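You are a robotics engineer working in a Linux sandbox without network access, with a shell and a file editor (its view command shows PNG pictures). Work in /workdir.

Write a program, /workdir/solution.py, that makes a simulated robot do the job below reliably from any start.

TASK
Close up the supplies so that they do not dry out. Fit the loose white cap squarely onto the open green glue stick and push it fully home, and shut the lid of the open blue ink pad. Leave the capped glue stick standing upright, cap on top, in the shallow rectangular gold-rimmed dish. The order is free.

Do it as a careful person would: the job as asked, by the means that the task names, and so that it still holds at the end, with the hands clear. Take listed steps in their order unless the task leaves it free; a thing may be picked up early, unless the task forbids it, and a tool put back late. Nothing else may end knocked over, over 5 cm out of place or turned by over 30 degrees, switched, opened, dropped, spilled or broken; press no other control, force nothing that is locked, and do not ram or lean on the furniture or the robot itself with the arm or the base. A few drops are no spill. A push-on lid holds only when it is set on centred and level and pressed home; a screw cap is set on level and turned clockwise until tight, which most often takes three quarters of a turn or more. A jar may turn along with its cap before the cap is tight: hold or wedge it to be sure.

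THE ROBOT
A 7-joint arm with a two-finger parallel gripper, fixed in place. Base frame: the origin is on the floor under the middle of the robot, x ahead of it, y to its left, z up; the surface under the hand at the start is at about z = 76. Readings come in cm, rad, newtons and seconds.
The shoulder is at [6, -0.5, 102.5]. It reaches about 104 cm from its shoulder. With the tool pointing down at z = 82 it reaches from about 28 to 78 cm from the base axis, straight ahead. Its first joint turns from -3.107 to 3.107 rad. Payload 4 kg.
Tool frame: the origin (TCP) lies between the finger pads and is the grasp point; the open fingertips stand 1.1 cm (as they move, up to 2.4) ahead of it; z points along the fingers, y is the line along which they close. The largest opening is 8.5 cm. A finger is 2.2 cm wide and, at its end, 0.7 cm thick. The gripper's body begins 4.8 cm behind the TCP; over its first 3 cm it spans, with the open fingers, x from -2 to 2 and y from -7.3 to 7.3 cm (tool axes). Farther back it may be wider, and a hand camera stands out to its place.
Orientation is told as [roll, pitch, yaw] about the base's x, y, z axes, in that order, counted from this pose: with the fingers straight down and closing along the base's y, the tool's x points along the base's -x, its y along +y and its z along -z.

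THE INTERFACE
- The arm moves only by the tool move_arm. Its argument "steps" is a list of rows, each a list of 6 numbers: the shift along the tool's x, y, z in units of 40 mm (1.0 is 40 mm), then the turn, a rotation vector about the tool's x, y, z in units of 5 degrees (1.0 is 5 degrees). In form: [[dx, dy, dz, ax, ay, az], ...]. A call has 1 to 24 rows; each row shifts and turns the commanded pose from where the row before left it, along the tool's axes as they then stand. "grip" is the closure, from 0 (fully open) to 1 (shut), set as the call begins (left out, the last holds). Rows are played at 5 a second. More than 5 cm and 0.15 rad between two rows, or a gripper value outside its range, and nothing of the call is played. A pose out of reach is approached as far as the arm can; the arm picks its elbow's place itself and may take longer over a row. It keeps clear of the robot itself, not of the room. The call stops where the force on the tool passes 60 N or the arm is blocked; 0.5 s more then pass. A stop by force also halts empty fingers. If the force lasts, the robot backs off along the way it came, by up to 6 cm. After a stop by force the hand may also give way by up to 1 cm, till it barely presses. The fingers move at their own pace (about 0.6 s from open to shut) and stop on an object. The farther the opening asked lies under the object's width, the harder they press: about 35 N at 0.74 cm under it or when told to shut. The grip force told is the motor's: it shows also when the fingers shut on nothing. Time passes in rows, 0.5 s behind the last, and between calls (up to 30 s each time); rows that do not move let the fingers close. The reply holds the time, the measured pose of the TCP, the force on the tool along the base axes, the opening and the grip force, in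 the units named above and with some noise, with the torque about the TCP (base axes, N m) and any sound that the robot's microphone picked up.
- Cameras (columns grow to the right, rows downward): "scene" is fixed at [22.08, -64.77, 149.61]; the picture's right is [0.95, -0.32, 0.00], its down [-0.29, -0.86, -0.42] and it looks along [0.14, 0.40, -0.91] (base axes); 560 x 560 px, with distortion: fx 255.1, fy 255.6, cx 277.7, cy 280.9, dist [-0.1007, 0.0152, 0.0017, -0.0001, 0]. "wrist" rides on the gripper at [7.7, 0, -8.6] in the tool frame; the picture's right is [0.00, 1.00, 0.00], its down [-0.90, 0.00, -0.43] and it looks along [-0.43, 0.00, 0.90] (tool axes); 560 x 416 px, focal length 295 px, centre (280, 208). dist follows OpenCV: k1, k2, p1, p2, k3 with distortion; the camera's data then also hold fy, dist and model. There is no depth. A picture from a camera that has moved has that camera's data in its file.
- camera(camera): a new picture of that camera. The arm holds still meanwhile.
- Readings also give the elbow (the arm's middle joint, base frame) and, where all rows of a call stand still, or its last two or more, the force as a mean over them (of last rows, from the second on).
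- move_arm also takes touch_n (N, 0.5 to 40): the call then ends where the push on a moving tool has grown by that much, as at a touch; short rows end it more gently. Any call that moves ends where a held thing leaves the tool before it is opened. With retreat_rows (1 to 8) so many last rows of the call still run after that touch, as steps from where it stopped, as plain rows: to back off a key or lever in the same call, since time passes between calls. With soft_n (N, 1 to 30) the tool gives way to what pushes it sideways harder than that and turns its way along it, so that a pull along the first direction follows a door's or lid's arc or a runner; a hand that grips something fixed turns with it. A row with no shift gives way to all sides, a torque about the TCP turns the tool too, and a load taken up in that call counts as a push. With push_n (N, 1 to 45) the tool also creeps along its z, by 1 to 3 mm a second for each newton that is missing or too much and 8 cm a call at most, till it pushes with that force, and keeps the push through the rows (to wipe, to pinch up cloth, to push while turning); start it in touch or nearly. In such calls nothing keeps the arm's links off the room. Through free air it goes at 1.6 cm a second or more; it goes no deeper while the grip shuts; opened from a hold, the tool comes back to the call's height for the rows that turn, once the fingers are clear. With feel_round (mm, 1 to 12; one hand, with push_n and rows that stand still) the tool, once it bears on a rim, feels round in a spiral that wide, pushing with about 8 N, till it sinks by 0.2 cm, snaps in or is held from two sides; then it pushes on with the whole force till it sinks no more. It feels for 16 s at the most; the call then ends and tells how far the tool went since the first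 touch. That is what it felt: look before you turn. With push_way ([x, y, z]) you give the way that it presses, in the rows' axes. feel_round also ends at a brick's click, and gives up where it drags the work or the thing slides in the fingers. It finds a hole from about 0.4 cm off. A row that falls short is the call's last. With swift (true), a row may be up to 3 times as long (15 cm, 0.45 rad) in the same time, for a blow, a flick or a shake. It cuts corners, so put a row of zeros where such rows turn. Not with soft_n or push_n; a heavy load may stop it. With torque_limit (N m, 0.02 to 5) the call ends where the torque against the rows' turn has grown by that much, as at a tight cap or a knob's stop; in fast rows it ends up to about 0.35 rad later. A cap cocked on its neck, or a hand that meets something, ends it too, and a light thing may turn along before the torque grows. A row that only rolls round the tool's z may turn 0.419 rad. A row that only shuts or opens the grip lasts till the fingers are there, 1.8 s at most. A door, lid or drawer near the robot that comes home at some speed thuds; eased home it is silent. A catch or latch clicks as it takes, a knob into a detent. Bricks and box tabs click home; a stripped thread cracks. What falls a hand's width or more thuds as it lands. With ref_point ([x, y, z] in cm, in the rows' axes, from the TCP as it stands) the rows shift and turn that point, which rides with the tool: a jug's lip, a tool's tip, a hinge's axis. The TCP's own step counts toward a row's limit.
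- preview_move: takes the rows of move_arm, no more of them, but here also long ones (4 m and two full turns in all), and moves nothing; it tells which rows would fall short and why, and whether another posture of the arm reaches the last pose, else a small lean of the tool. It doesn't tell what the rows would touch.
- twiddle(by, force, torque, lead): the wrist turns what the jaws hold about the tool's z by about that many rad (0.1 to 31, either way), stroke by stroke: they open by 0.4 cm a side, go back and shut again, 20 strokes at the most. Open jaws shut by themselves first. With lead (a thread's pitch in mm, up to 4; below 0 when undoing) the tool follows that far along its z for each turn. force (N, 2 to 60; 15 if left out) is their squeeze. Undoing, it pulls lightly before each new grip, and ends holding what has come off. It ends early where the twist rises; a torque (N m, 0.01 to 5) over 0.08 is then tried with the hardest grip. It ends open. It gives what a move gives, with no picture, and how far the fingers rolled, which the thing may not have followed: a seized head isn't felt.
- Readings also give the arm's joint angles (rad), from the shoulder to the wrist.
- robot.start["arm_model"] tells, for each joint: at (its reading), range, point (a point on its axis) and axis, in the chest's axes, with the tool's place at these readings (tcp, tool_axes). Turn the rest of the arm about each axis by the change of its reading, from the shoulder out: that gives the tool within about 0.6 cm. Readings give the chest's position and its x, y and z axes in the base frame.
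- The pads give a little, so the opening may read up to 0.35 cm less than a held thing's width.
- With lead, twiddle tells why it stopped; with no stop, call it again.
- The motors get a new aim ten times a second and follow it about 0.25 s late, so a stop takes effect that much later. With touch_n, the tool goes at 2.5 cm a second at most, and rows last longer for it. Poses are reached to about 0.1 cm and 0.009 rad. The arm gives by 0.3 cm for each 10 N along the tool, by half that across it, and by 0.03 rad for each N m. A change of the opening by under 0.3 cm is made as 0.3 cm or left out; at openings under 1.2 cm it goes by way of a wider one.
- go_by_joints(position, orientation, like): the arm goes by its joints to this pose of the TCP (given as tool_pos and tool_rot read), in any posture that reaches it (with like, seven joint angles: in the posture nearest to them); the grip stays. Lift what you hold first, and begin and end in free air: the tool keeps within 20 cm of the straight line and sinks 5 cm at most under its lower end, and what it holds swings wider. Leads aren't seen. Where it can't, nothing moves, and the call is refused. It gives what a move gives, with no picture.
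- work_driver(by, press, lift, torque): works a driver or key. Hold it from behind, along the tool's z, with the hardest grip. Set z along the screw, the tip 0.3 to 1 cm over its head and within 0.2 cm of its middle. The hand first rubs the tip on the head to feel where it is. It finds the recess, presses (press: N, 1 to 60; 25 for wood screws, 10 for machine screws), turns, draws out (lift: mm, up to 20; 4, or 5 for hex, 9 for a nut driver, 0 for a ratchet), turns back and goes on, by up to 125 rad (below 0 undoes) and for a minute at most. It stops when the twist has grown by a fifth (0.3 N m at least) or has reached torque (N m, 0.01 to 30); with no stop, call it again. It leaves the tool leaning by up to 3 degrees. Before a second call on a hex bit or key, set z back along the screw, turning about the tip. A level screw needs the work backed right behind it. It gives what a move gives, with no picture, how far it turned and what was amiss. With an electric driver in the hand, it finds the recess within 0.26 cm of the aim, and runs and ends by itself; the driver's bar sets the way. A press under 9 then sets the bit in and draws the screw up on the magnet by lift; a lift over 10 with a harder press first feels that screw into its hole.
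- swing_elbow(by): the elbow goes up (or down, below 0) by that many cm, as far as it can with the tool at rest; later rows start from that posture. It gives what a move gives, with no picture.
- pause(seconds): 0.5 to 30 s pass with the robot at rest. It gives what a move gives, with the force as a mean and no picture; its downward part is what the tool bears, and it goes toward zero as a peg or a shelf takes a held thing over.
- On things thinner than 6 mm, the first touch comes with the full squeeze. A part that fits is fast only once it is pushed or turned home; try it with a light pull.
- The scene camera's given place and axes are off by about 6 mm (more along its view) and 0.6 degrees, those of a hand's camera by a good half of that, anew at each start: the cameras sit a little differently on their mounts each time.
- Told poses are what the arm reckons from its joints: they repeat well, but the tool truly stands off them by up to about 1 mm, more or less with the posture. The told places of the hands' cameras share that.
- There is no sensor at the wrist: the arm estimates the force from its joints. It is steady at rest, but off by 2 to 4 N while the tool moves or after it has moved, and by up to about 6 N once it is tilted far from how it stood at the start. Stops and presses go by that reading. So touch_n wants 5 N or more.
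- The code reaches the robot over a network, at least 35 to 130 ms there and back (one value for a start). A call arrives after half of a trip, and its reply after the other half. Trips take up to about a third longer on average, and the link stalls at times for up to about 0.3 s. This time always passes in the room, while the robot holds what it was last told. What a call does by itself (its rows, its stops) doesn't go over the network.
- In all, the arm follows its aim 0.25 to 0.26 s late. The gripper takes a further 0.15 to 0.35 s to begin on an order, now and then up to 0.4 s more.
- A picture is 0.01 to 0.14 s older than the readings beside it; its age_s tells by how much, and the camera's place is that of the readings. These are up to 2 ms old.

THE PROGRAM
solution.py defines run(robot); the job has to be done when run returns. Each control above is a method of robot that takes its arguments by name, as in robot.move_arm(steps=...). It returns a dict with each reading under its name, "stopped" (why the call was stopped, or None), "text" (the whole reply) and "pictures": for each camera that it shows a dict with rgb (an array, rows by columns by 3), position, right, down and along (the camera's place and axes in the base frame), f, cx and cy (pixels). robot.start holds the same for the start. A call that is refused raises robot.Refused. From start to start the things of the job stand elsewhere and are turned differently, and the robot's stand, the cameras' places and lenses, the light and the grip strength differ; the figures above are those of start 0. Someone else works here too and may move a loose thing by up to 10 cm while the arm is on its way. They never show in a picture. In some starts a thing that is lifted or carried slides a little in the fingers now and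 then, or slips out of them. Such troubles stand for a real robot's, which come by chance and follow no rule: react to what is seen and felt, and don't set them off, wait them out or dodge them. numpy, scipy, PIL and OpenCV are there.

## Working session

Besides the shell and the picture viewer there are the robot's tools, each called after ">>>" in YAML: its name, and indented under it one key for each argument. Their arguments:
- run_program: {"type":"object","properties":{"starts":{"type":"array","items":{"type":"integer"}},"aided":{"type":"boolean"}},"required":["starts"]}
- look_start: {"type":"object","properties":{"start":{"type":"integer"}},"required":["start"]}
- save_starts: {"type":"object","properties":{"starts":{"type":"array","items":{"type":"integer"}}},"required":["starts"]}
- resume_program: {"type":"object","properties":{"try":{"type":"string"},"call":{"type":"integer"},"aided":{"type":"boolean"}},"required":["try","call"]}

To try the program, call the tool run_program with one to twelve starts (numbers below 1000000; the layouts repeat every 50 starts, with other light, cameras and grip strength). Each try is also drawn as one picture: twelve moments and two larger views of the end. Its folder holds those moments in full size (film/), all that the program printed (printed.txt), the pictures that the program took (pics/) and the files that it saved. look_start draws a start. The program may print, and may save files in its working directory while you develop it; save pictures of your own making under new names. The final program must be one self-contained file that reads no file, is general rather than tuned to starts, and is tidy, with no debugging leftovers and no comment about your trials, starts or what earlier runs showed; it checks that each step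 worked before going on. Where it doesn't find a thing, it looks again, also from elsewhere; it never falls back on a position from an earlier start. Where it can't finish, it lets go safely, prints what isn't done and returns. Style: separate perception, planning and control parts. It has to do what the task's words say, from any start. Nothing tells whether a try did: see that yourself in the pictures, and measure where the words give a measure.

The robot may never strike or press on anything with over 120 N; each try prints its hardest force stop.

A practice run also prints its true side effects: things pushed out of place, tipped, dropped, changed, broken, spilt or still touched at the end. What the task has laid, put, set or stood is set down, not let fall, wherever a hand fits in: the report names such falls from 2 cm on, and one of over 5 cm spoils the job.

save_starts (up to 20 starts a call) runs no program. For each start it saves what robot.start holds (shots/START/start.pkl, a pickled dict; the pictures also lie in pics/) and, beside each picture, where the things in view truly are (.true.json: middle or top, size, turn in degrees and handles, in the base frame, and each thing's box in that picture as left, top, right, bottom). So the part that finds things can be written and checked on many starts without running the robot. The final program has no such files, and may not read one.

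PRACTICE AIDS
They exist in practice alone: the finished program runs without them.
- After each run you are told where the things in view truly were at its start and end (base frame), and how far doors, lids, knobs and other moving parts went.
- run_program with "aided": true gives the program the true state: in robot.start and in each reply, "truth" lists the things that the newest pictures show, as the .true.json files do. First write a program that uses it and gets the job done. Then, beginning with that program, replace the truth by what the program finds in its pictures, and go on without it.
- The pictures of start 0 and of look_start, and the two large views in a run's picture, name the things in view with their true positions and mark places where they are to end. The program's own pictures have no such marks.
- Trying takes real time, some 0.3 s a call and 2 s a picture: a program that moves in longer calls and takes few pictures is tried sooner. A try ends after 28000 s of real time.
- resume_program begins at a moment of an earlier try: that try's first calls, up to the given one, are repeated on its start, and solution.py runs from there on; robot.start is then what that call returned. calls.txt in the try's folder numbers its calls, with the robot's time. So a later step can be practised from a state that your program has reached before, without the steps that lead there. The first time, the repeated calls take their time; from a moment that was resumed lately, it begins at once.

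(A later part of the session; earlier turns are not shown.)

View /workdir/runs/046_start616/film.png

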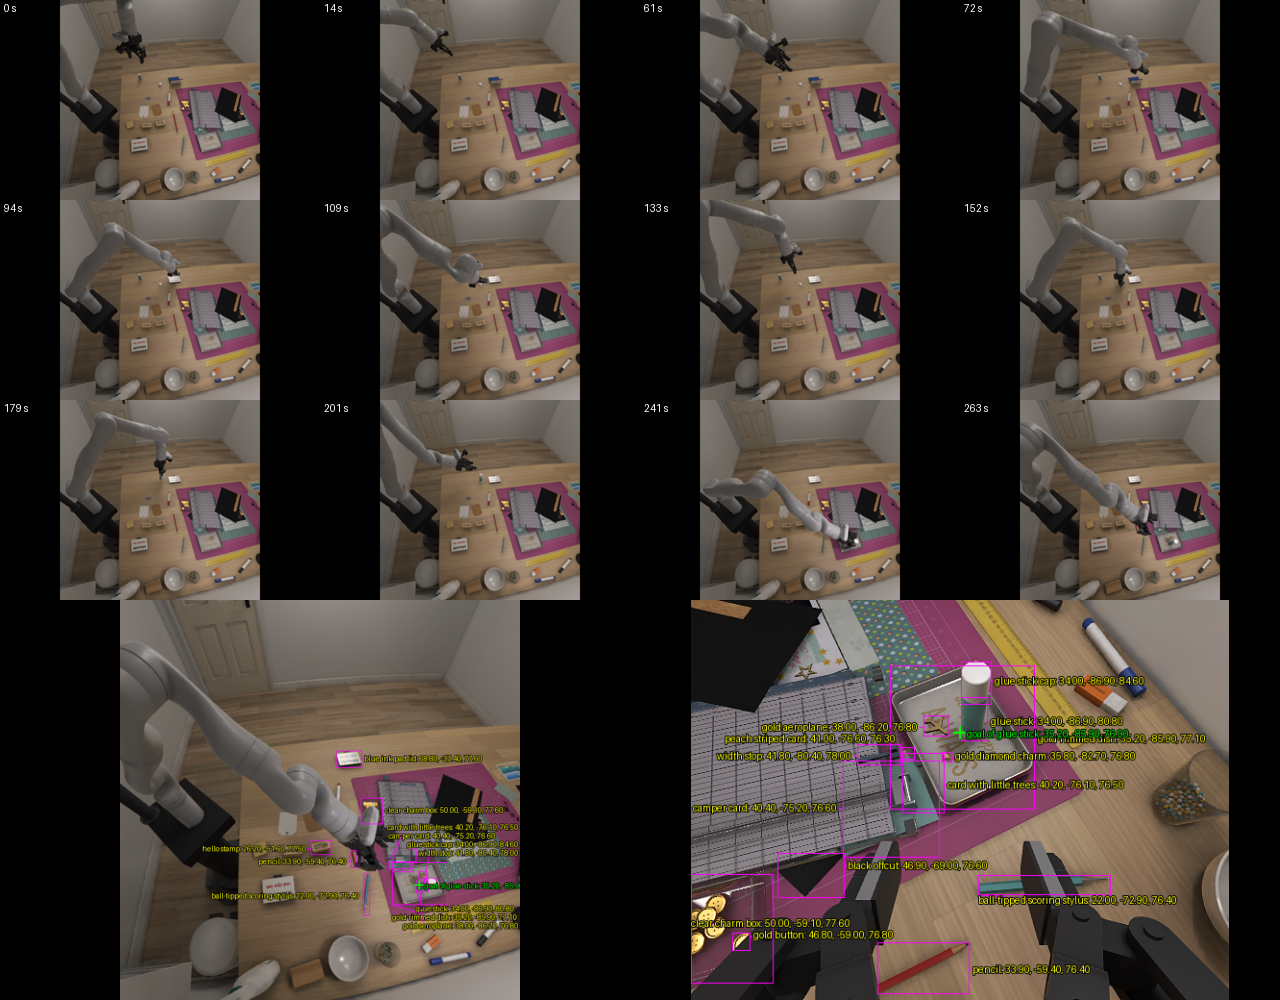

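>>> run_program:
  starts: [31402,58217,73948,104573,219865,333310,467729,590035,612341,745106,868022,954339]

```text
start 31402: the program ran to its end; ended at 257 s after 114 calls; force stops 0; side effects: none; picture: runs/047_start31402/film.png
truly, at the start (base frame, cm): glue stick middle [57.4, 12.3, 80.1], turned -67.0 degrees; blue ink pad lid middle [75.0, 16.3, 80.5], turned to 110.1 degrees (shut 0.0, open 150.0); gold-rimmed dish middle [85.7, -35.9, 77.1], turned 180.0 degrees; glue stick cap middle [61.0, 18.0, 77.3], turned 180.0 degrees
truly, at the end (base frame, cm): glue stick middle [85.8, -37.7, 80.8], turned -106.0 degrees; blue ink pad lid middle [75.1, 22.2, 77.6], turned to -0.0 degrees (shut 0.0, open 150.0); gold-rimmed dish middle [85.7, -35.9, 77.1], turned 180.0 degrees; ball-tipped scoring stylus middle [67.1, -36.0, 76.4], turned 68.0 degrees; glue stick cap middle [85.8, -37.7, 84.6], turned 121.0 degrees; pencil middle [66.0, -18.0, 76.4], turned -92.0 degrees; camper card middle [81.7, -24.7, 76.6], its own corners [[85.8, -19.8, 76.5], [78.2, -19.3, 76.7], [77.6, -29.5, 76.5], [85.1, -30.0, 76.4]], 100% lying open; card with little trees middle [82.2, -25.4, 76.5], its own corners [[86.1, -20.3, 76.4], [78.5, -20.3, 76.6], [78.4, -30.4, 76.3], [86.0, -30.5, 76.3]], 100% lying open; peach striped card middle [83.1, -25.2, 76.3], its own corners [[86.8, -20.0, 76.3], [79.3, -20.1, 76.6], [79.4, -30.3, 76.3], [86.9, -30.2, 76.3]], 100% lying open; gold diamond charm middle [83.8, -33.2, 76.8], turned -155.0 degrees; width stop middle [86.4, -27.3, 78.0], slid to 0.0 (shut 0.0, open 9.0); hello stamp middle [55.0, -18.0, 77.5], turned -176.0 degrees; black offcut middle [81.9, -15.6, 76.6], its own corners [[84.7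, -10.7, 76.4], [76.4, -14.5, 76.3], [79.1, -20.5, 76.5], [87.4, -16.8, 76.5]], 100% lying open; gold aeroplane middle [87.8, -34.1, 76.8], turned -158.0 degrees; bead cup middle [68.0, -53.0, 79.3], turned 180.0 degrees; clear charm box middle [77.2, -6.5, 77.6], turned 168.0 degrees
truly, parts that move: blue ink pad lid turns from 0 (shut) to 150 (open) degrees: 110.1 at the start, -0 to 110.1 on the way, -0 at the end; red ink pad lid turns from 0 (shut) to 150 (open) degrees: -0 at the start, -0 to -0 on the way, -0 at the end; top left embellishment cabinet drawer slides from 0 (shut) to 125 (open) mm: 0 at the start, 0 to 0 on the way, 0 at the end; middle left embellishment cabinet drawer slides from 0 (shut) to 125 (open) mm: 0 at the start, 0 to 0 on the way, 0 at the end; bottom left embellishment cabinet drawer slides from 0 (shut) to 125 (open) mm: 0 at the start, 0 to 0 on the way, 0 at the end; spray cleaner trigger turns from 0 (shut) to 20 (open) degrees: -0 at the start, -0 to -0 on the way, -0 at the end; daylight lamp switch rocker turns from -7 (shut) to 7 (open) degrees: 7 at the start, 7 to 7 on the way, 7 at the end; trimmer rail turns from 0 (shut) to 100 (open) degrees: -0 at the start, -0 to -0 on the way, -0 at the end
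Done.

start 58217: the program ran to its end; ended at 302 s after 138 calls; force stops 0; side effects: none; picture: runs/047_start58217/film.png
truly, at the start (base frame, cm): glue stick middle [49.1, 25.0, 80.1], turned 10.0 degrees; blue ink pad lid middle [75.0, 16.3, 80.5], turned to 110.1 degrees (shut 0.0, open 150.0); gold-rimmed dish middle [85.7, -35.8, 77.1], turned 180.0 degrees; memories stamp middle [45.0, -18.0, 77.5], turned 175.0 degrees; hello stamp middle [55.0, -18.0, 77.5], turned -176.0 degrees; red ink pad lid middle [39.0, -29.9, 77.6], turned to -0.0 degrees (shut 0.0, open 150.0); red ink pad middle [39.0, -30.0, 76.7], turned -180.0 degrees; crepe glue eraser middle [33.0, -15.0, 76.5], turned -168.0 degrees; pencil middle [66.0, -18.0, 76.4], turned -92.0 degrees; brown chipboard tag middle [54.0, -6.0, 76.1], turned -173.0 degrees; white chipboard tag middle [44.0, -6.0, 76.1], turned 171.0 degrees; ball-tipped scoring stylus middle [67.1, -36.0, 76.4], turned 68.0 degrees; red marker cap middle [64.5, -2.0, 76.8], turned 166.0 degrees; spray cleaner middle [32.0, -53.0, 89.5], turned 20.0 degrees; daylight lamp switch rocker middle [36.0, -61.0, 106.3], turned to 7.0 degrees (shut -7.0, open 7.0); small white bowl middle [57.0, -52.0, 78.1], turned -180.0 degrees
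truly, at the end (base frame, cm): glue stick middle [85.4, -37.3, 80.8], turned -25.0 degrees; blue ink pad lid middle [75.1, 22.2, 77.6], turned to -0.0 degrees (shut 0.0, open 150.0); gold-rimmed dish middle [85.7, -35.8, 77.1], turned 180.0 degrees; ball-tipped scoring stylus middle [67.1, -36.0, 76.4], turned 68.0 degrees; glue stick cap middle [85.4, -37.3, 84.6], turned 119.0 degrees; pencil middle [66.0, -18.0, 76.4], turned -92.0 degrees; camper card middle [81.7, -24.6, 76.6], its own corners [[85.8, -19.8, 76.5], [78.2, -19.3, 76.7], [77.6, -29.5, 76.5], [85.1, -30.0, 76.4]], 100% lying open; card with little trees middle [82.2, -25.4, 76.5], its own corners [[86.1, -20.3, 76.4], [78.5, -20.2, 76.6], [78.4, -30.4, 76.3], [86.0, -30.5, 76.3]], 100% lying open; peach striped card middle [83.1, -25.2, 76.3], its own corners [[86.8, -20.0, 76.3], [79.3, -20.1, 76.6], [79.4, -30.3, 76.3], [87.0, -30.2, 76.3]], 100% lying open; gold diamond charm middle [83.8, -33.1, 76.8], turned -155.0 degrees; width stop middle [86.4, -27.3, 78.0], slid to 0.0 (shut 0.0, open 9.0); hello stamp middle [55.0, -18.0, 77.5], turned -176.0 degrees; black offcut middle [81.9, -15.6, 76.6], its own corners [[84.7, -10.7, 76.4], [76.4, -14.5, 76.3], [79.1, -20.5, 76.5], [87.5, -16.7, 76.5]], 100% lying open; gold aeroplane middle [87.8, -34.1, 76.8], turned -158.0 degrees; bead cup middle [68.0, -53.0, 79.3], turned -180.0 degrees; clear charm box middle [77.2, -6.5, 77.6], turned 168.0 degrees
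truly, parts that move: blue ink pad lid turns from 0 (shut) to 150 (open) degrees: 110.1 at the start, -0 to 110.1 on the way, -0 at the end; red ink pad lid turns from 0 (shut) to 150 (open) degrees: -0 at the start, -0 to -0 on the way, -0 at the end; daylight lamp switch rocker turns from -7 (shut) to 7 (open) degrees: 7 at the start, 7 to 7 on the way, 7 at the end; top left embellishment cabinet drawer slides from 0 (shut) to 125 (open) mm: 0 at the start, 0 to 0 on the way, 0 at the end; middle left embellishment cabinet drawer slides from 0 (shut) to 125 (open) mm: 0 at the start, 0 to 0 on the way, 0 at the end; bottom left embellishment cabinet drawer slides from 0 (shut) to 125 (open) mm: 0 at the start, 0 to 0 on the way, 0 at the end; top middle embellishment cabinet drawer slides from 0 (shut) to 125 (open) mm: 0 at the start, 0 to 0 on the way, 0 at the end; spray cleaner trigger turns from 0 (shut) to 20 (open) degrees: -0 at the start, -0 to -0 on the way, -0 at the end
Setback: what was held has slipped out.
Done.

start 73948: the program ran to its end; ended at 250 s after 114 calls; force stops 0; side effects: none; picture: runs/047_start73948/film.png
truly, at the start (base frame, cm): glue stick middle [40.2, 22.5, 80.1], turned -53.0 degrees; blue ink pad lid middle [75.0, 16.3, 80.5], turned to 110.1 degrees (shut 0.0, open 150.0); gold-rimmed dish middle [85.7, -35.9, 77.1], turned 180.0 degrees; glue stick cap middle [61.0, 18.0, 77.3], turned 180.0 degrees; red marker middle [65.9, 3.1, 76.8], turned 166.0 degrees; red marker cap middle [64.5, -2.0, 76.8], turned 166.0 degrees; brown chipboard tag middle [54.0, -6.0, 76.1], turned -173.0 degrees; white chipboard tag middle [44.0, -6.0, 76.1], turned 171.0 degrees; gold button middle [76.1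, -2.8, 76.8], turned -146.0 degrees; hello stamp middle [55.0, -18.0, 77.5], turned -176.0 degrees; gold button middle [77.1, -3.5, 77.1], turned -27.0 degrees; blue ink pad middle [75.0, 22.0, 76.7], turned 180.0 degrees; gold button middle [78.1, -3.6, 77.4], turned 7.0 degrees; gold button middle [76.9, -4.7, 76.8], turned -112.0 degrees; gold button middle [78.2, -3.1, 76.8], turned -163.0 degrees; memories stamp middle [45.0, -18.0, 77.5], turned 175.0 degrees
truly, at the end (base frame, cm): glue stick middle [85.3, -37.4, 80.8], turned -107.0 degrees; blue ink pad lid middle [75.1, 22.1, 77.6], turned to -0.0 degrees (shut 0.0, open 150.0); gold-rimmed dish middle [85.7, -35.9, 77.1], turned 180.0 degrees; ball-tipped scoring stylus middle [67.1, -36.0, 76.4], turned 68.0 degrees; glue stick cap middle [85.3, -37.4, 84.6], turned 141.0 degrees; camper card middle [81.7, -24.7, 76.6], its own corners [[85.8, -19.8, 76.5], [78.2, -19.3, 76.7], [77.6, -29.5, 76.5], [85.1, -30.0, 76.4]], 100% lying open; pencil middle [66.0, -18.0, 76.4], turned -92.0 degrees; card with little trees middle [82.2, -25.4, 76.5], its own corners [[86.1, -20.3, 76.4], [78.5, -20.3, 76.6], [78.4, -30.4, 76.3], [86.0, -30.5, 76.3]], 100% lying open; peach striped card middle [83.1, -25.2, 76.3], its own corners [[86.8, -20.0, 76.3], [79.3, -20.1, 76.6], [79.4, -30.3, 76.3], [86.9, -30.2, 76.3]], 100% lying open; gold diamond charm middle [83.8, -33.2, 76.8], turned -155.0 degrees; width stop middle [86.4, -27.3, 78.0], slid to 0.0 (shut 0.0, open 9.0); black offcut middle [81.9, -15.6, 76.6], its own corners [[84.7, -10.7, 76.4], [76.4, -14.5, 76.3], [79.1, -20.5, 76.5], [87.4, -16.8, 76.5]], 100% lying open; hello stamp middle [55.0, -18.0, 77.5], turned -176.0 degrees; gold aeroplane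 middle [87.8, -34.1, 76.8], turned -158.0 degrees; gold button middle [74.8, -8.7, 76.8], turned -61.0 degrees; bead cup middle [68.0, -53.0, 79.3], turned 180.0 degrees
truly, parts that move: blue ink pad lid turns from 0 (shut) to 150 (open) degrees: 110.1 at the start, -0 to 110.1 on the way, -0 at the end; red ink pad lid turns from 0 (shut) to 150 (open) degrees: -0 at the start, -0 to -0 on the way, -0 at the end; spray cleaner trigger turns from 0 (shut) to 20 (open) degrees: -0 at the start, -0 to -0 on the way, -0 at the end; bottom left embellishment cabinet drawer slides from 0 (shut) to 125 (open) mm: 0 at the start, 0 to 0 on the way, 0 at the end; daylight lamp switch rocker turns from -7 (shut) to 7 (open) degrees: 7 at the start, 7 to 7 on the way, 7 at the end; trimmer rail turns from 0 (shut) to 100 (open) degrees: -0 at the start, -0 to -0 on the way, -0 at the end; width stop slides from 0 (shut) to 90 (open) mm: 0 at the start, 0 to 0 on the way, 0 at the end
Done.

start 104573: the program ran to its end; ended at 279 s after 122 calls; force stops 0; side effects: none; picture: runs/047_start104573/film.png
truly, at the start (base frame, cm): glue stick middle [46.0, -11.5, 80.1], turned -75.0 degrees; blue ink pad lid middle [64.6, -41.5, 80.5], turned to 110.1 degrees (shut 0.0, open 150.0); gold-rimmed dish middle [35.2, -85.9, 77.1], turned 135.0 degrees; memories stamp middle [19.1, -44.5, 77.5], turned 130.0 degrees; white chipboard tag middle [26.9, -35.4, 76.1], turned 126.0 degrees; crepe glue eraser middle [12.7, -33.9, 76.5], turned 147.0 degrees; hello stamp middle [26.2, -51.6, 77.5], turned 139.0 degrees; brown chipboard tag middle [33.9, -42.4, 76.1], turned 142.0 degrees; red ink pad lid middle [6.5, -48.7, 77.6], turned to -0.0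 degrees (shut 0.0, open 150.0); red ink pad middle [6.4, -48.8, 76.7], turned 135.0 degrees; red marker cap middle [44.2, -47.0, 76.8], turned 121.0 degrees; pencil middle [33.9, -59.4, 76.4], turned -137.0 degrees; red marker middle [48.8, -44.4, 76.8], turned 121.0 degrees; ball-tipped scoring stylus middle [22.0, -72.9, 76.4], turned 23.0 degrees; clear charm box middle [50.0, -59.1, 77.6], turned 123.0 degrees; gold button middle [51.8, -55.8, 76.8], turned 169.0 degrees
truly, at the end (base frame, cm): glue stick middle [34.1, -86.9, 80.8], turned -131.0 degrees; blue ink pad lid middle [68.8, -37.4, 77.6], turned to -0.0 degrees (shut 0.0, open 150.0); gold-rimmed dish middle [35.2, -85.9, 77.1], turned 135.0 degrees; ball-tipped scoring stylus middle [22.0, -72.9, 76.4], turned 23.0 degrees; glue stick cap middle [34.1, -86.9, 84.7], turned 95.0 degrees; pencil middle [33.9, -59.4, 76.4], turned -137.0 degrees; camper card middle [40.4, -75.2, 76.6], its own corners [[46.7, -74.7, 76.5], [41.7, -69.0, 76.7], [34.0, -75.7, 76.5], [39.0, -81.4, 76.4]], 100% lying open; card with little trees middle [40.2, -76.1, 76.5], its own corners [[46.5, -75.2, 76.4], [41.2, -69.8, 76.6], [33.9, -76.9, 76.3], [39.2, -82.4, 76.3]], 100% lying open; peach striped card middle [41.0, -76.6, 76.3], its own corners [[47.3, -75.6, 76.3], [41.8, -70.3, 76.6], [34.7, -77.5, 76.3], [40.1, -82.9, 76.3]], 100% lying open; gold diamond charm middle [35.8, -82.7, 76.8], turned 160.0 degrees; width stop middle [41.8, -80.4, 78.0], slid to 0.0 (shut 0.0, open 9.0); hello stamp middle [26.2, -51.6, 77.5], turned 139.0 degrees; black offcut middle [46.9, -69.0, 76.6], its own corners [[52.3, -67.5, 76.4], [43.8, -64.3, 76.3], [41.4, -70.4, 76.5], [50.0, -73.7, 76.5]], 100% lying open; gold aeroplane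 middle [38.0, -86.2, 76.8], turned 157.0 degrees; clear charm box middle [50.0, -59.1, 77.6], turned 123.0 degrees; gold button middle [50.0, -59.4, 76.8], turned -123.0 degrees
truly, parts that move: blue ink pad lid turns from 0 (shut) to 150 (open) degrees: 110.1 at the start, -0 to 110.1 on the way, -0 at the end; red ink pad lid turns from 0 (shut) to 150 (open) degrees: -0 at the start, -0 to -0 on the way, -0 at the end; trimmer rail turns from 0 (shut) to 100 (open) degrees: -0 at the start, -0 to -0 on the way, -0 at the end; width stop slides from 0 (shut) to 90 (open) mm: 0 at the start, 0 to 0 on the way, 0 at the end; swing-out ruler turns from 0 (shut) to 90 (open) degrees: 0 at the start, 0 to 0 on the way, 0 at the end
Done.

start 219865: the program ran to its end; ended at 262 s after 115 calls; force stops 0; side effects: none; picture: runs/047_start219865/film.png
truly, at the start (base frame, cm): glue stick middle [47.4, -15.1, 80.1], turned 101.0 degrees; blue ink pad lid middle [64.6, -41.5, 80.5], turned to 110.1 degrees (shut 0.0, open 150.0); gold-rimmed dish middle [32.8, -88.5, 77.1], turned -40.0 degrees; glue stick cap middle [55.9, -30.4, 77.3], turned 135.0 degrees; white chipboard tag middle [26.9, -35.4, 76.1], turned 126.0 degrees; brown chipboard tag middle [33.9, -42.4, 76.1], turned 142.0 degrees; red marker middle [48.8, -44.4, 76.8], turned 121.0 degrees; red marker cap middle [44.2, -47.0, 76.8], turned 121.0 degrees; crepe glue eraser middle [12.7, -33.9, 76.5], turned 147.0 degrees; memories stamp middle [19.1, -44.5, 77.5], turned 130.0 degrees
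truly, at the end (base frame, cm): glue stick middle [34.4, -88.1, 80.8], turned 49.0 degrees; blue ink pad lid middle [68.8, -37.4, 77.6], turned to -0.0 degrees (shut 0.0, open 150.0); gold-rimmed dish middle [32.8, -88.5, 77.1], turned -40.0 degrees; ball-tipped scoring stylus middle [22.0, -72.9, 76.4], turned 23.0 degrees; glue stick cap middle [34.4, -88.1, 84.6], turned 94.0 degrees; camper card middle [40.4, -75.2, 76.6], its own corners [[46.7, -74.7, 76.5], [41.7, -69.0, 76.7], [34.0, -75.7, 76.5], [39.0, -81.4, 76.4]], 100% lying open; card with little trees middle [40.2, -76.1, 76.5], its own corners [[46.5, -75.2, 76.4], [41.2, -69.8, 76.6], [33.9, -76.9, 76.3], [39.2, -82.4, 76.3]], 100% lying open; peach striped card middle [41.0, -76.6, 76.3], its own corners [[47.3, -75.6, 76.3], [41.8, -70.3, 76.6], [34.7, -77.5, 76.3], [40.1, -82.9, 76.3]], 100% lying open; pencil middle [33.9, -59.4, 76.4], turned -137.0 degrees; width stop middle [41.8, -80.4, 78.0], slid to 0.0 (shut 0.0, open 9.0); gold aeroplane middle [30.1, -88.6, 76.8], turned -18.0 degrees; black offcut middle [46.9, -69.0, 76.6], its own corners [[52.3, -67.5, 76.4], [43.8, -64.3, 76.3], [41.4, -70.4, 76.5], [50.0, -73.7, 76.5]], 100% lying open; hello stamp middle [26.2, -51.6, 77.5], turned 139.0 degrees; gold diamond charm middle [32.5, -91.8, 76.8], turned -15.0 degrees; bead cup middle [10.6, -85.6, 79.3], turned 135.0 degrees; small white bowl middle [3.5, -77.1, 78.1], turned 135.0 degrees
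truly, parts that move: blue ink pad lid turns from 0 (shut) to 150 (open) degrees: 110.1 at the start, 0 to 110.1 on the way, -0 at the end; red ink pad lid turns from 0 (shut) to 150 (open) degrees: -0 at the start, -0 to -0 on the way, -0 at the end; trimmer rail turns from 0 (shut) to 100 (open) degrees: -0 at the start, -0 to -0 on the way, -0 at the end; width stop slides from 0 (shut) to 90 (open) mm: 0 at the start, 0 to 0 on the way, 0 at the end; swing-out ruler turns from 0 (shut) to 90 (open) degrees: 0 at the start, 0 to 0 on the way, 0 at the end
Done.

start 333310: the program ran to its end; ended at 267 s after 114 calls; force stops 0; side effects: none; picture: runs/047_start333310/film.png
truly, at the start (base frame, cm): glue stick middle [30.7, 13.8, 80.1], turned -8.0 degrees; blue ink pad lid middle [75.0, 16.3, 80.5], turned to 110.1 degrees (shut 0.0, open 150.0); gold-rimmed dish middle [85.7, -35.8, 77.1], turned 180.0 degrees; glue stick cap middle [61.0, 18.0, 77.3], turned -180.0 degrees
truly, at the end (base frame, cm): glue stick middle [85.1, -37.3, 80.8], turned -47.0 degrees; blue ink pad lid middle [75.0, 22.1, 77.6], turned to -0.0 degrees (shut 0.0, open 150.0); gold-rimmed dish middle [85.7, -35.8, 77.1], turned 180.0 degrees; ball-tipped scoring stylus middle [67.1, -36.0, 76.4], turned 68.0 degrees; glue stick cap middle [85.1, -37.3, 84.6], turned 152.0 degrees; pencil middle [66.0, -18.0, 76.4], turned -92.0 degrees; camper card middle [81.7, -24.6, 76.6], its own corners [[85.8, -19.8, 76.5], [78.2, -19.3, 76.7], [77.6, -29.5, 76.5], [85.1, -30.0, 76.4]], 100% lying open; card with little trees middle [82.2, -25.4, 76.5], its own corners [[86.1, -20.3, 76.4], [78.5, -20.2, 76.6], [78.4, -30.4, 76.3], [86.0, -30.5, 76.3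]], 100% lying open; peach striped card middle [83.1, -25.2, 76.3], its own corners [[86.8, -20.0, 76.3], [79.3, -20.1, 76.6], [79.4, -30.3, 76.3], [87.0, -30.2, 76.3]], 100% lying open; gold diamond charm middle [83.8, -33.1, 76.8], turned -155.0 degrees; width stop middle [86.4, -27.3, 78.0], slid to 0.0 (shut 0.0, open 9.0); hello stamp middle [55.0, -18.0, 77.5], turned -176.0 degrees; black offcut middle [81.9, -15.6, 76.6], its own corners [[84.7, -10.7, 76.4], [76.4, -14.5, 76.3], [79.1, -20.5, 76.5], [87.5, -16.7, 76.5]], 100% lying open; gold aeroplane middle [87.8, -34.1, 76.8], turned -158.0 degrees; gold button middle [74.8, -8.6, 76.8], turned -61.0 degrees; bead cup middle [68.0, -53.0, 79.3], turned -180.0 degrees
truly, parts that move: blue ink pad lid turns from 0 (shut) to 150 (open) degrees: 110.1 at the start, -0 to 110.1 on the way, -0 at the end; red ink pad lid turns from 0 (shut) to 150 (open) degrees: -0 at the start, -0 to -0 on the way, -0 at the end; spray cleaner trigger turns from 0 (shut) to 20 (open) degrees: -0 at the start, -0 to -0 on the way, -0 at the end; daylight lamp switch rocker turns from -7 (shut) to 7 (open) degrees: 7 at the start, 7 to 7 on the way, 7 at the end; bottom left embellishment cabinet drawer slides from 0 (shut) to 125 (open) mm: 0 at the start, 0 to 0 on the way, 0 at the end; trimmer rail turns from 0 (shut) to 100 (open) degrees: -0 at the start, -0 to -0 on the way, -0 at the end; width stop slides from 0 (shut) to 90 (open) mm: 0 at the start, 0 to 0 on the way, 0 at the end
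Done.

start 467729: the program ran to its end; ended at 263 s after 115 calls; force stops 0; side effects: none; picture: runs/047_start467729/film.png
truly, at the start (base frame, cm): glue stick middle [49.6, -13.9, 80.1], turned -10.0 degrees; blue ink pad lid middle [64.6, -41.5, 80.5], turned to 110.1 degrees (shut 0.0, open 150.0); gold-rimmed dish middle [35.2, -85.9, 77.1], turned 135.0 degrees; glue stick cap middle [55.9, -30.4, 77.3], turned 135.0 degrees; white chipboard tag middle [26.9, -35.4, 76.1], turned 126.0 degrees
truly, at the end (base frame, cm): glue stick middle [33.6, -86.7, 80.8], turned -62.0 degrees; blue ink pad lid middle [68.7, -37.4, 77.6], turned to -0.0 degrees (shut 0.0, open 150.0); gold-rimmed dish middle [35.2, -85.9, 77.1], turned 135.0 degrees; ball-tipped scoring stylus middle [22.0, -72.9, 76.4], turned 23.0 degrees; glue stick cap middle [33.6, -86.7, 84.6], turned 96.0 degrees; pencil middle [33.9, -59.4, 76.4], turned -137.0 degrees; camper card middle [40.4, -75.2, 76.6], its own corners [[46.7, -74.7, 76.5], [41.7, -69.0, 76.7], [34.0, -75.7, 76.5], [39.0, -81.4, 76.4]], 100% lying open; card with little trees middle [40.2, -76.1, 76.5], its own corners [[46.5, -75.2, 76.4], [41.2, -69.8, 76.6], [33.9, -76.9, 76.3], [39.2, -82.4, 76.3]], 100% lying open; peach striped card middle [41.0, -76.6, 76.3], its own corners [[47.3, -75.6, 76.3], [41.8, -70.3, 76.6], [34.7, -77.5, 76.3], [40.1, -82.9, 76.3]], 100% lying open; gold diamond charm middle [35.8, -82.7, 76.8], turned 160.0 degrees; width stop middle [41.8, -80.4, 78.0], slid to 0.0 (shut 0.0, open 9.0); black offcut middle [46.9, -69.0, 76.6], its own corners [[52.3, -67.5, 76.4], [43.8, -64.3, 76.3], [41.4, -70.4, 76.5], [50.0, -73.7, 76.5]], 100% lying open; gold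 aeroplane middle [38.0, -86.2, 76.8], turned 157.0 degrees; gold button middle [46.8, -59.0, 76.8], turned -106.0 degrees; clear charm box middle [50.0, -59.1, 77.6], turned 123.0 degrees; gold button middle [50.0, -59.4, 76.8], turned -123.0 degrees
truly, parts that move: blue ink pad lid turns from 0 (shut) to 150 (open) degrees: 110.1 at the start, -0 to 110.1 on the way, -0 at the end; red ink pad lid turns from 0 (shut) to 150 (open) degrees: -0 at the start, -0 to -0 on the way, -0 at the end; trimmer rail turns from 0 (shut) to 100 (open) degrees: -0 at the start, -0 to -0 on the way, -0 at the end; width stop slides from 0 (shut) to 90 (open) mm: 0 at the start, 0 to 0 on the way, 0 at the end
Done.

start 590035: the program ran to its end; ended at 438 s after 185 calls; force stops 0; side effects: none; picture: runs/047_start590035/film.png
truly, at the start (base frame, cm): glue stick middle [37.1, -24.9, 80.1], turned 70.0 degrees; blue ink pad lid middle [64.6, -41.5, 80.5], turned to 110.1 degrees (shut 0.0, open 150.0); gold-rimmed dish middle [35.2, -85.9, 77.1], turned 135.0 degrees; memories stamp middle [19.1, -44.5, 77.5], turned 130.0 degrees; hello stamp middle [26.2, -51.6, 77.5], turned 139.0 degrees; crepe glue eraser middle [12.7, -33.9, 76.5], turned 147.0 degrees; red ink pad lid middle [6.5, -48.7, 77.6], turned to -0.0 degrees (shut 0.0, open 150.0); red ink pad middle [6.4, -48.8, 76.7], turned 135.0 degrees; white chipboard tag middle [26.9, -35.4, 76.1], turned 126.0 degrees; brown chipboard tag middle [33.9, -42.4, 76.1], turned 142.0 degrees; pencil middle [33.9, -59.4, 76.4], turned -137.0 degrees; red marker cap middle [44.2, -47.0, 76.8], turned 121.0 degrees; spray cleaner middle [-14.8, -60.1, 89.5], turned -25.0 degrees; ball-tipped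 scoring stylus middle [22.0, -72.9, 76.4], turned 23.0 degrees; red marker middle [48.8, -44.4, 76.8], turned 121.0 degrees
truly, at the end (base frame, cm): glue stick middle [33.8, -86.2, 80.8], turned 40.0 degrees; blue ink pad lid middle [68.7, -37.4, 77.6], turned to -0.0 degrees (shut 0.0, open 150.0); gold-rimmed dish middle [35.2, -85.9, 77.1], turned 135.0 degrees; ball-tipped scoring stylus middle [22.0, -72.9, 76.4], turned 23.0 degrees; glue stick cap middle [33.8, -86.2, 84.6], turned 36.0 degrees; pencil middle [33.9, -59.4, 76.4], turned -137.0 degrees; camper card middle [40.4, -75.2, 76.6], its own corners [[46.7, -74.7, 76.5], [41.7, -69.0, 76.7], [34.0, -75.7, 76.5], [39.0, -81.4, 76.4]], 100% lying open; card with little trees middle [40.2, -76.1, 76.5], its own corners [[46.5, -75.2, 76.4], [41.2, -69.8, 76.6], [33.9, -76.9, 76.3], [39.2, -82.4, 76.3]], 100% lying open; peach striped card middle [41.0, -76.6, 76.3], its own corners [[47.3, -75.6, 76.3], [41.8, -70.3, 76.6], [34.7, -77.5, 76.3], [40.1, -82.9, 76.3]], 100% lying open; gold diamond charm middle [35.8, -82.7, 76.8], turned 160.0 degrees; width stop middle [41.8, -80.4, 78.0], slid to 0.0 (shut 0.0, open 9.0); hello stamp middle [26.2, -51.6, 77.5], turned 139.0 degrees; black offcut middle [46.9, -69.0, 76.6], its own corners [[52.3, -67.5, 76.4], [43.8, -64.3, 76.3], [41.4, -70.4, 76.5], [50.0, -73.7, 76.5]], 100% lying open; gold aeroplane middle [38.0, -86.2, 76.8], turned 157.0 degrees; clear charm box middle [50.0, -59.1, 77.6], turned 123.0 degrees; gold button middle [50.0, -59.4, 76.8], turned -123.0 degrees
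truly, parts that move: blue ink pad lid turns from 0 (shut) to 150 (open) degrees: 110.1 at the start, -0 to 110.1 on the way, -0 at the end; red ink pad lid turns from 0 (shut) to 150 (open) degrees: -0 at the start, -0 to -0 on the way, -0 at the end; trimmer rail turns from 0 (shut) to 100 (open) degrees: -0 at the start, -0 to -0 on the way, -0 at the end; width stop slides from 0 (shut) to 90 (open) mm: 0 at the start, 0 to 0 on the way, 0 at the end
Setback: what was held has slipped out.
Done.

start 612341: the program ran to its end; ended at 475 s after 214 calls; force stops 0; side effects: none; picture: runs/047_start612341/film.png
truly, at the start (base frame, cm): glue stick middle [72.3, -29.2, 80.1], turned -67.0 degrees; blue ink pad lid middle [64.6, -41.5, 80.5], turned to 110.1 degrees (shut 0.0, open 150.0); gold-rimmed dish middle [35.2, -85.9, 77.1], turned 135.0 degrees; white chipboard tag middle [26.9, -35.4, 76.1], turned 126.0 degrees; brown chipboard tag middle [33.9, -42.4, 76.1], turned 142.0 degrees; memories stamp middle [19.1, -44.5, 77.5], turned 130.0 degrees; hello stamp middle [26.2, -51.6, 77.5], turned 139.0 degrees; red marker cap middle [44.2, -47.0, 76.8], turned 121.0 degrees; crepe glue eraser middle [12.7, -33.9, 76.5], turned 147.0 degrees; red marker middle [48.8, -44.4, 76.8], turned 121.0 degrees; glue stick cap middle [55.9, -30.4, 77.3], turned 135.0 degrees; pencil middle [33.9, -59.4, 76.4], turned -137.0 degrees; red ink pad lid middle [6.5, -48.7, 77.6], turned to -0.0 degrees (shut 0.0, open 150.0); gold button middle [46.8, -59.0, 76.8], turned -106.0 degrees; red ink pad middle [6.4, -48.8, 76.7], turned 135.0 degrees; gold button middle [51.8, -55.8, 76.8], turned 169.0 degrees
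truly, at the end (base frame, cm): glue stick middle [33.9, -87.4, 80.8], turned 115.0 degrees; blue ink pad lid middle [68.8, -37.4, 77.6], turned to -0.0 degrees (shut 0.0, open 150.0); gold-rimmed dish middle [35.2, -85.9, 77.1], turned 135.0 degrees; red marker middle [48.8, -44.4, 76.8], turned 121.0 degrees; blue ink pad middle [68.7, -37.5, 76.7], turned 135.0 degrees; red marker cap middle [44.2, -47.0, 76.8], turned 121.0 degrees; brown chipboard tag middle [33.9, -42.4, 76.1], turned 142.0 degrees; gold button middle [51.8, -55.8, 76.8], turned 169.0 degrees; white chipboard tag middle [26.9, -35.4, 76.1], turned 126.0 degrees; gold button middle [52.0, -57.0, 77.1], turned -72.0 degrees; gold button middle [52.7, -57.7, 77.4], turned -38.0 degrees; gold button middle [53.1, -57.4, 76.8], turned 152.0 degrees; gold button middle [51.1, -57.6, 76.8], turned -157.0 degrees; gold button middle [53.2, -58.7, 77.1], turned -89.0 degrees; gold button middle [54.2, -59.2, 76.8], turned 135.0 degrees; clear charm box middle [50.0, -59.1, 77.6], turned 123.0 degrees
truly, parts that move: blue ink pad lid turns from 0 (shut) to 150 (open) degrees: 110.1 at the start, -0 to 110.1 on the way, -0 at the end; red ink pad lid turns from 0 (shut) to 150 (open) degrees: -0 at the start, -0 to -0 on the way, -0 at the end; width stop slides from 0 (shut) to 90 (open) mm: 0 at the start, 0 to 0 on the way, 0 at the end
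Setback: what was held has slipped out.
Done.

start 745106: the program ran to its end; ended at 262 s after 117 calls; force stops 0; side effects: none; picture: runs/047_start745106/film.png
truly, at the start (base frame, cm): glue stick middle [55.7, -20.9, 80.1], turned 154.0 degrees; blue ink pad lid middle [64.6, -41.5, 80.5], turned to 110.1 degrees (shut 0.0, open 150.0); gold-rimmed dish middle [35.2, -85.9, 77.1], turned 135.0 degrees; spray cleaner trigger middle [-18.2, -58.6, 98.5], turned to -0.0 degrees (shut 0.0, open 20.0); crepe glue eraser middle [12.7, -33.9, 76.5], turned 147.0 degrees; red ink pad lid middle [6.5, -48.7, 77.6], turned to -0.0 degrees (shut 0.0, open 150.0); memories stamp middle [19.1, -44.5, 77.5], turned 130.0 degrees; red ink pad middle [6.4, -48.8, 76.7], turned 135.0 degrees; top left embellishment cabinet drawer middle [-29.2, -47.0, 108.5], slid to 0.0 (shut 0.0, open 12.5); middle left embellishment cabinet drawer middle [-29.2, -47.0, 100.8], slid to 0.0 (shut 0.0, open 12.5); daylight lamp switch rocker middle [-17.6, -68.6, 106.3], turned to 7.0 degrees (shut -7.0, open 7.0); white chipboard tag middle [26.9, -35.4, 76.1], turned 126.0 degrees; spray cleaner middle [-14.8, -60.1, 89.5], turned -25.0 degrees; hello stamp middle [26.2, -51.6, 77.5], turned 139.0 degrees; bottom left embellishment cabinet drawer middle [-29.2, -47.0, 93.0], slid to 0.0 (shut 0.0, open 12.5); top middle embellishment cabinet drawer middle [-36.7, -39.5, 108.5], slid to 0.0 (shut 0.0, open 12.5)
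truly, at the end (base frame, cm): glue stick middle [34.1, -86.9, 80.8], turned 104.0 degrees; blue ink pad lid middle [68.7, -37.4, 77.6], turned to -0.0 degrees (shut 0.0, open 150.0); gold-rimmed dish middle [35.2, -85.9, 77.1], turned 135.0 degrees; ball-tipped scoring stylus middle [22.0, -72.9, 76.4], turned 23.0 degrees; glue stick cap middle [34.1, -86.9, 84.6], turned 108.0 degrees; pencil middle [33.9, -59.4, 76.4], turned -137.0 degrees; camper card middle [40.4, -75.2, 76.6], its own corners [[46.7, -74.7, 76.5], [41.7, -69.0, 76.7], [34.0, -75.7, 76.5], [39.0, -81.4, 76.4]], 100% lying open; card with little trees middle [40.2, -76.1, 76.5], its own corners [[46.5, -75.2, 76.4], [41.2, -69.8, 76.6], [33.9, -76.9, 76.3], [39.2, -82.4, 76.3]], 100% lying open; peach striped card middle [41.0, -76.6, 76.3], its own corners [[47.3, -75.6, 76.3], [41.8, -70.3, 76.6], [34.7, -77.5, 76.3], [40.1, -82.9, 76.3]], 100% lying open; gold diamond charm middle [35.8, -82.7, 76.8], turned 160.0 degrees; width stop middle [41.8, -80.4, 78.0], slid to 0.0 (shut 0.0, open 9.0); hello stamp middle [26.2, -51.6, 77.5], turned 139.0 degrees; black offcut middle [46.9, -69.0, 76.6], its own corners [[52.3, -67.5, 76.4], [43.8, -64.3, 76.3], [41.4, -70.4, 76.5], [50.0, -73.7, 76.5]], 100% lying open; gold aeroplane middle [38.0, -86.2, 76.8], turned 157.0 degrees; gold button middle [46.8, -59.0, 76.8], turned -106.0 degrees; bead cup middle [10.6, -85.6, 79.3], turned 135.0 degrees
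truly, parts that move: blue ink pad lid turns from 0 (shut) to 150 (open) degrees: 110.1 at the start, -0 to 110.1 on the way, -0 at the end; spray cleaner trigger turns from 0 (shut) to 20 (open) degrees: -0 at the start, -0 to -0 on the way, -0 at the end; red ink pad lid turns from 0 (shut) to 150 (open) degrees: -0 at the start, -0 to -0 on the way, -0 at the end; top left embellishment cabinet drawer slides from 0 (shut) to 125 (open) mm: 0 at the start, 0 to 0 on the way, 0 at the end; middle left embellishment cabinet drawer slides from 0 (shut) to 125 (open) mm: 0 at the start, 0 to 0 on the way, 0 at the end; daylight lamp switch rocker turns from -7 (shut) to 7 (open) degrees: 7 at the start, 7 to 7 on the way, 7 at the end; bottom left embellishment cabinet drawer slides from 0 (shut) to 125 (open) mm: 0 at the start, 0 to 0 on the way, 0 at the end; top middle embellishment cabinet drawer slides from 0 (shut) to 125 (open) mm: 0 at the start, 0 to 0 on the way, 0 at the end
Done.

start 868022: the program ran to its end; ended at 251 s after 111 calls; force stops 0; side effects: none; picture: runs/047_start868022/film.png
truly, at the start (base frame, cm): glue stick middle [43.9, 17.1, 80.1], turned 86.0 degrees; blue ink pad lid middle [75.0, 16.3, 80.5], turned to 110.1 degrees (shut 0.0, open 150.0); gold-rimmed dish middle [85.7, -35.9, 77.1], turned 180.0 degrees; white chipboard tag middle [44.0, -6.0, 76.1], turned 171.0 degrees; glue stick cap middle [61.0, 18.0, 77.3], turned 180.0 degrees; brown chipboard tag middle [54.0, -6.0, 76.1], turned -173.0 degrees; red marker middle [65.9, 3.1, 76.8], turned 166.0 degrees; red marker cap middle [64.5, -2.0, 76.8], turned 166.0 degrees; memories stamp middle [45.0, -18.0, 77.5], turned 175.0 degrees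; crepe glue eraser middle [33.0, -15.0, 76.5], turned -168.0 degrees; hello stamp middle [55.0, -18.0, 77.5], turned -176.0 degrees; blue ink pad middle [75.0, 22.0, 76.7], turned 180.0 degrees; gold button middle [76.1, -2.8, 76.8], turned -146.0 degrees; gold button middle [77.1, -3.5, 77.1], turned -27.0 degrees; pencil middle [66.0, -18.0, 76.4], turned -92.0 degrees; gold button middle [74.8, -8.7, 76.8], turned -61.0 degrees
truly, at the end (base frame, cm): glue stick middle [85.5, -37.7, 80.8], turned 54.0 degrees; blue ink pad lid middle [75.1, 22.1, 77.6], turned to -0.0 degrees (shut 0.0, open 150.0); gold-rimmed dish middle [85.7, -35.9, 77.1], turned 180.0 degrees; ball-tipped scoring stylus middle [67.1, -36.0, 76.4], turned 68.0 degrees; glue stick cap middle [85.5, -37.7, 84.6], turned 154.0 degrees; pencil middle [66.0, -18.0, 76.4], turned -92.0 degrees; camper card middle [81.7, -24.7, 76.6], its own corners [[85.8, -19.8, 76.5], [78.2, -19.3, 76.7], [77.6, -29.5, 76.5], [85.1, -30.0, 76.4]], 100% lying open; card with little trees middle [82.2, -25.4, 76.5], its own corners [[86.1, -20.3, 76.4], [78.5, -20.3, 76.6], [78.4, -30.4, 76.3], [86.0, -30.5, 76.3]], 100% lying open; peach striped card middle [83.1, -25.2, 76.3], its own corners [[86.8, -20.0, 76.3], [79.3, -20.1, 76.6], [79.4, -30.3, 76.3], [86.9, -30.2, 76.3]], 100% lying open; gold diamond charm middle [83.8, -33.2, 76.8], turned -155.0 degrees; width stop middle [86.4, -27.3, 78.0], slid to 0.0 (shut 0.0, open 9.0); hello stamp middle [55.0, -18.0, 77.5], turned -176.0 degrees; black offcut middle [81.9, -15.6, 76.6], its own corners [[84.7, -10.7, 76.4], [76.4, -14.5, 76.3], [79.1, -20.5, 76.5], [87.4, -16.8, 76.5]], 100% lying open; gold aeroplane middle [87.8, -34.1, 76.8], turned -158.0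 degrees; gold button middle [74.8, -8.7, 76.8], turned -61.0 degrees; clear charm box middle [77.2, -6.5, 77.6], turned 168.0 degrees
truly, parts that move: blue ink pad lid turns from 0 (shut) to 150 (open) degrees: 110.1 at the start, -0 to 110.1 on the way, -0 at the end; red ink pad lid turns from 0 (shut) to 150 (open) degrees: -0 at the start, -0 to -0 on the way, -0 at the end; spray cleaner trigger turns from 0 (shut) to 20 (open) degrees: -0 at the start, -0 to -0 on the way, -0 at the end; daylight lamp switch rocker turns from -7 (shut) to 7 (open) degrees: 7 at the start, 7 to 7 on the way, 7 at the end; top left embellishment cabinet drawer slides from 0 (shut) to 125 (open) mm: 0 at the start, 0 to 0 on the way, 0 at the end; middle left embellishment cabinet drawer slides from 0 (shut) to 125 (open) mm: 0 at the start, 0 to 0 on the way, 0 at the end; bottom left embellishment cabinet drawer slides from 0 (shut) to 125 (open) mm: 0 at the start, 0 to 0 on the way, 0 at the end; bottom middle embellishment cabinet drawer slides from 0 (shut) to 125 (open) mm: 0 at the start, 0 to 0 on the way, 0 at the end
Done.

start 954339: the program ran to its end; ended at 264 s after 114 calls; force stops 0; side effects: none; picture: runs/047_start954339/film.png
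truly, at the start (base frame, cm): glue stick middle [34.6, 5.1, 80.1], turned 80.0 degrees; blue ink pad lid middle [75.0, 16.3, 80.5], turned to 110.1 degrees (shut 0.0, open 150.0); gold-rimmed dish middle [85.7, -35.9, 77.1], turned 180.0 degrees; glue stick cap middle [61.0, 18.0, 77.3], turned 180.0 degrees; white chipboard tag middle [44.0, -6.0, 76.1], turned 171.0 degrees; brown chipboard tag middle [54.0, -6.0, 76.1], turned -173.0 degrees; red marker middle [65.9, 3.1, 76.8], turned 166.0 degrees; red marker cap middle [64.5, -2.0, 76.8], turned 166.0 degrees
truly, at the end (base frame, cm): glue stick middle [85.6, -37.7, 80.8], turned 60.0 degrees; blue ink pad lid middle [75.1, 22.1, 77.6], turned to -0.0 degrees (shut 0.0, open 150.0); gold-rimmed dish middle [85.7, -35.9, 77.1], turned 180.0 degrees; ball-tipped scoring stylus middle [67.1, -36.0, 76.4], turned 68.0 degrees; glue stick cap middle [85.6, -37.7, 84.6], turned 152.0 degrees; pencil middle [66.0, -18.0, 76.4], turned -92.0 degrees; camper card middle [81.7, -24.7, 76.6], its own corners [[85.8, -19.8, 76.5], [78.2, -19.3, 76.7], [77.6, -29.5, 76.5], [85.1, -30.0, 76.4]], 100% lying open; card with little trees middle [82.2, -25.4, 76.5], its own corners [[86.1, -20.3, 76.4], [78.5, -20.3, 76.6], [78.4, -30.4, 76.3], [86.0, -30.5, 76.3]], 100% lying open; peach striped card middle [83.1, -25.2, 76.3], its own corners [[86.8, -20.0, 76.3], [79.3, -20.1, 76.6], [79.4, -30.3, 76.3], [86.9, -30.2, 76.3]], 100% lying open; gold diamond charm middle [83.8, -33.2, 76.8], turned -155.0 degrees; width stop middle [86.4, -27.3, 78.0], slid to 0.0 (shut 0.0, open 9.0); hello stamp middle [55.0, -18.0, 77.5], turned -176.0 degrees; black offcut middle [81.9, -15.6, 76.6], its own corners [[84.7, -10.7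, 76.4], [76.4, -14.5, 76.3], [79.1, -20.5, 76.5], [87.4, -16.8, 76.5]], 100% lying open; gold aeroplane middle [87.8, -34.1, 76.8], turned -158.0 degrees; gold button middle [74.8, -8.7, 76.8], turned -61.0 degrees; bead cup middle [68.0, -53.0, 79.3], turned 180.0 degrees
truly, parts that move: blue ink pad lid turns from 0 (shut) to 150 (open) degrees: 110.1 at the start, -0 to 110.1 on the way, -0 at the end; red ink pad lid turns from 0 (shut) to 150 (open) degrees: -0 at the start, -0 to -0 on the way, -0 at the end; spray cleaner trigger turns from 0 (shut) to 20 (open) degrees: -0 at the start, -0 to -0 on the way, -0 at the end; daylight lamp switch rocker turns from -7 (shut) to 7 (open) degrees: 7 at the start, 7 to 7 on the way, 7 at the end; bottom left embellishment cabinet drawer slides from 0 (shut) to 125 (open) mm: 0 at the start, 0 to 0 on the way, 0 at the end; trimmer rail turns from 0 (shut) to 100 (open) degrees: -0 at the start, -0 to -0 on the way, -0 at the end; width stop slides from 0 (shut) to 90 (open) mm: 0 at the start, 0 to 0 on the way, 0 at the end
Done.
```

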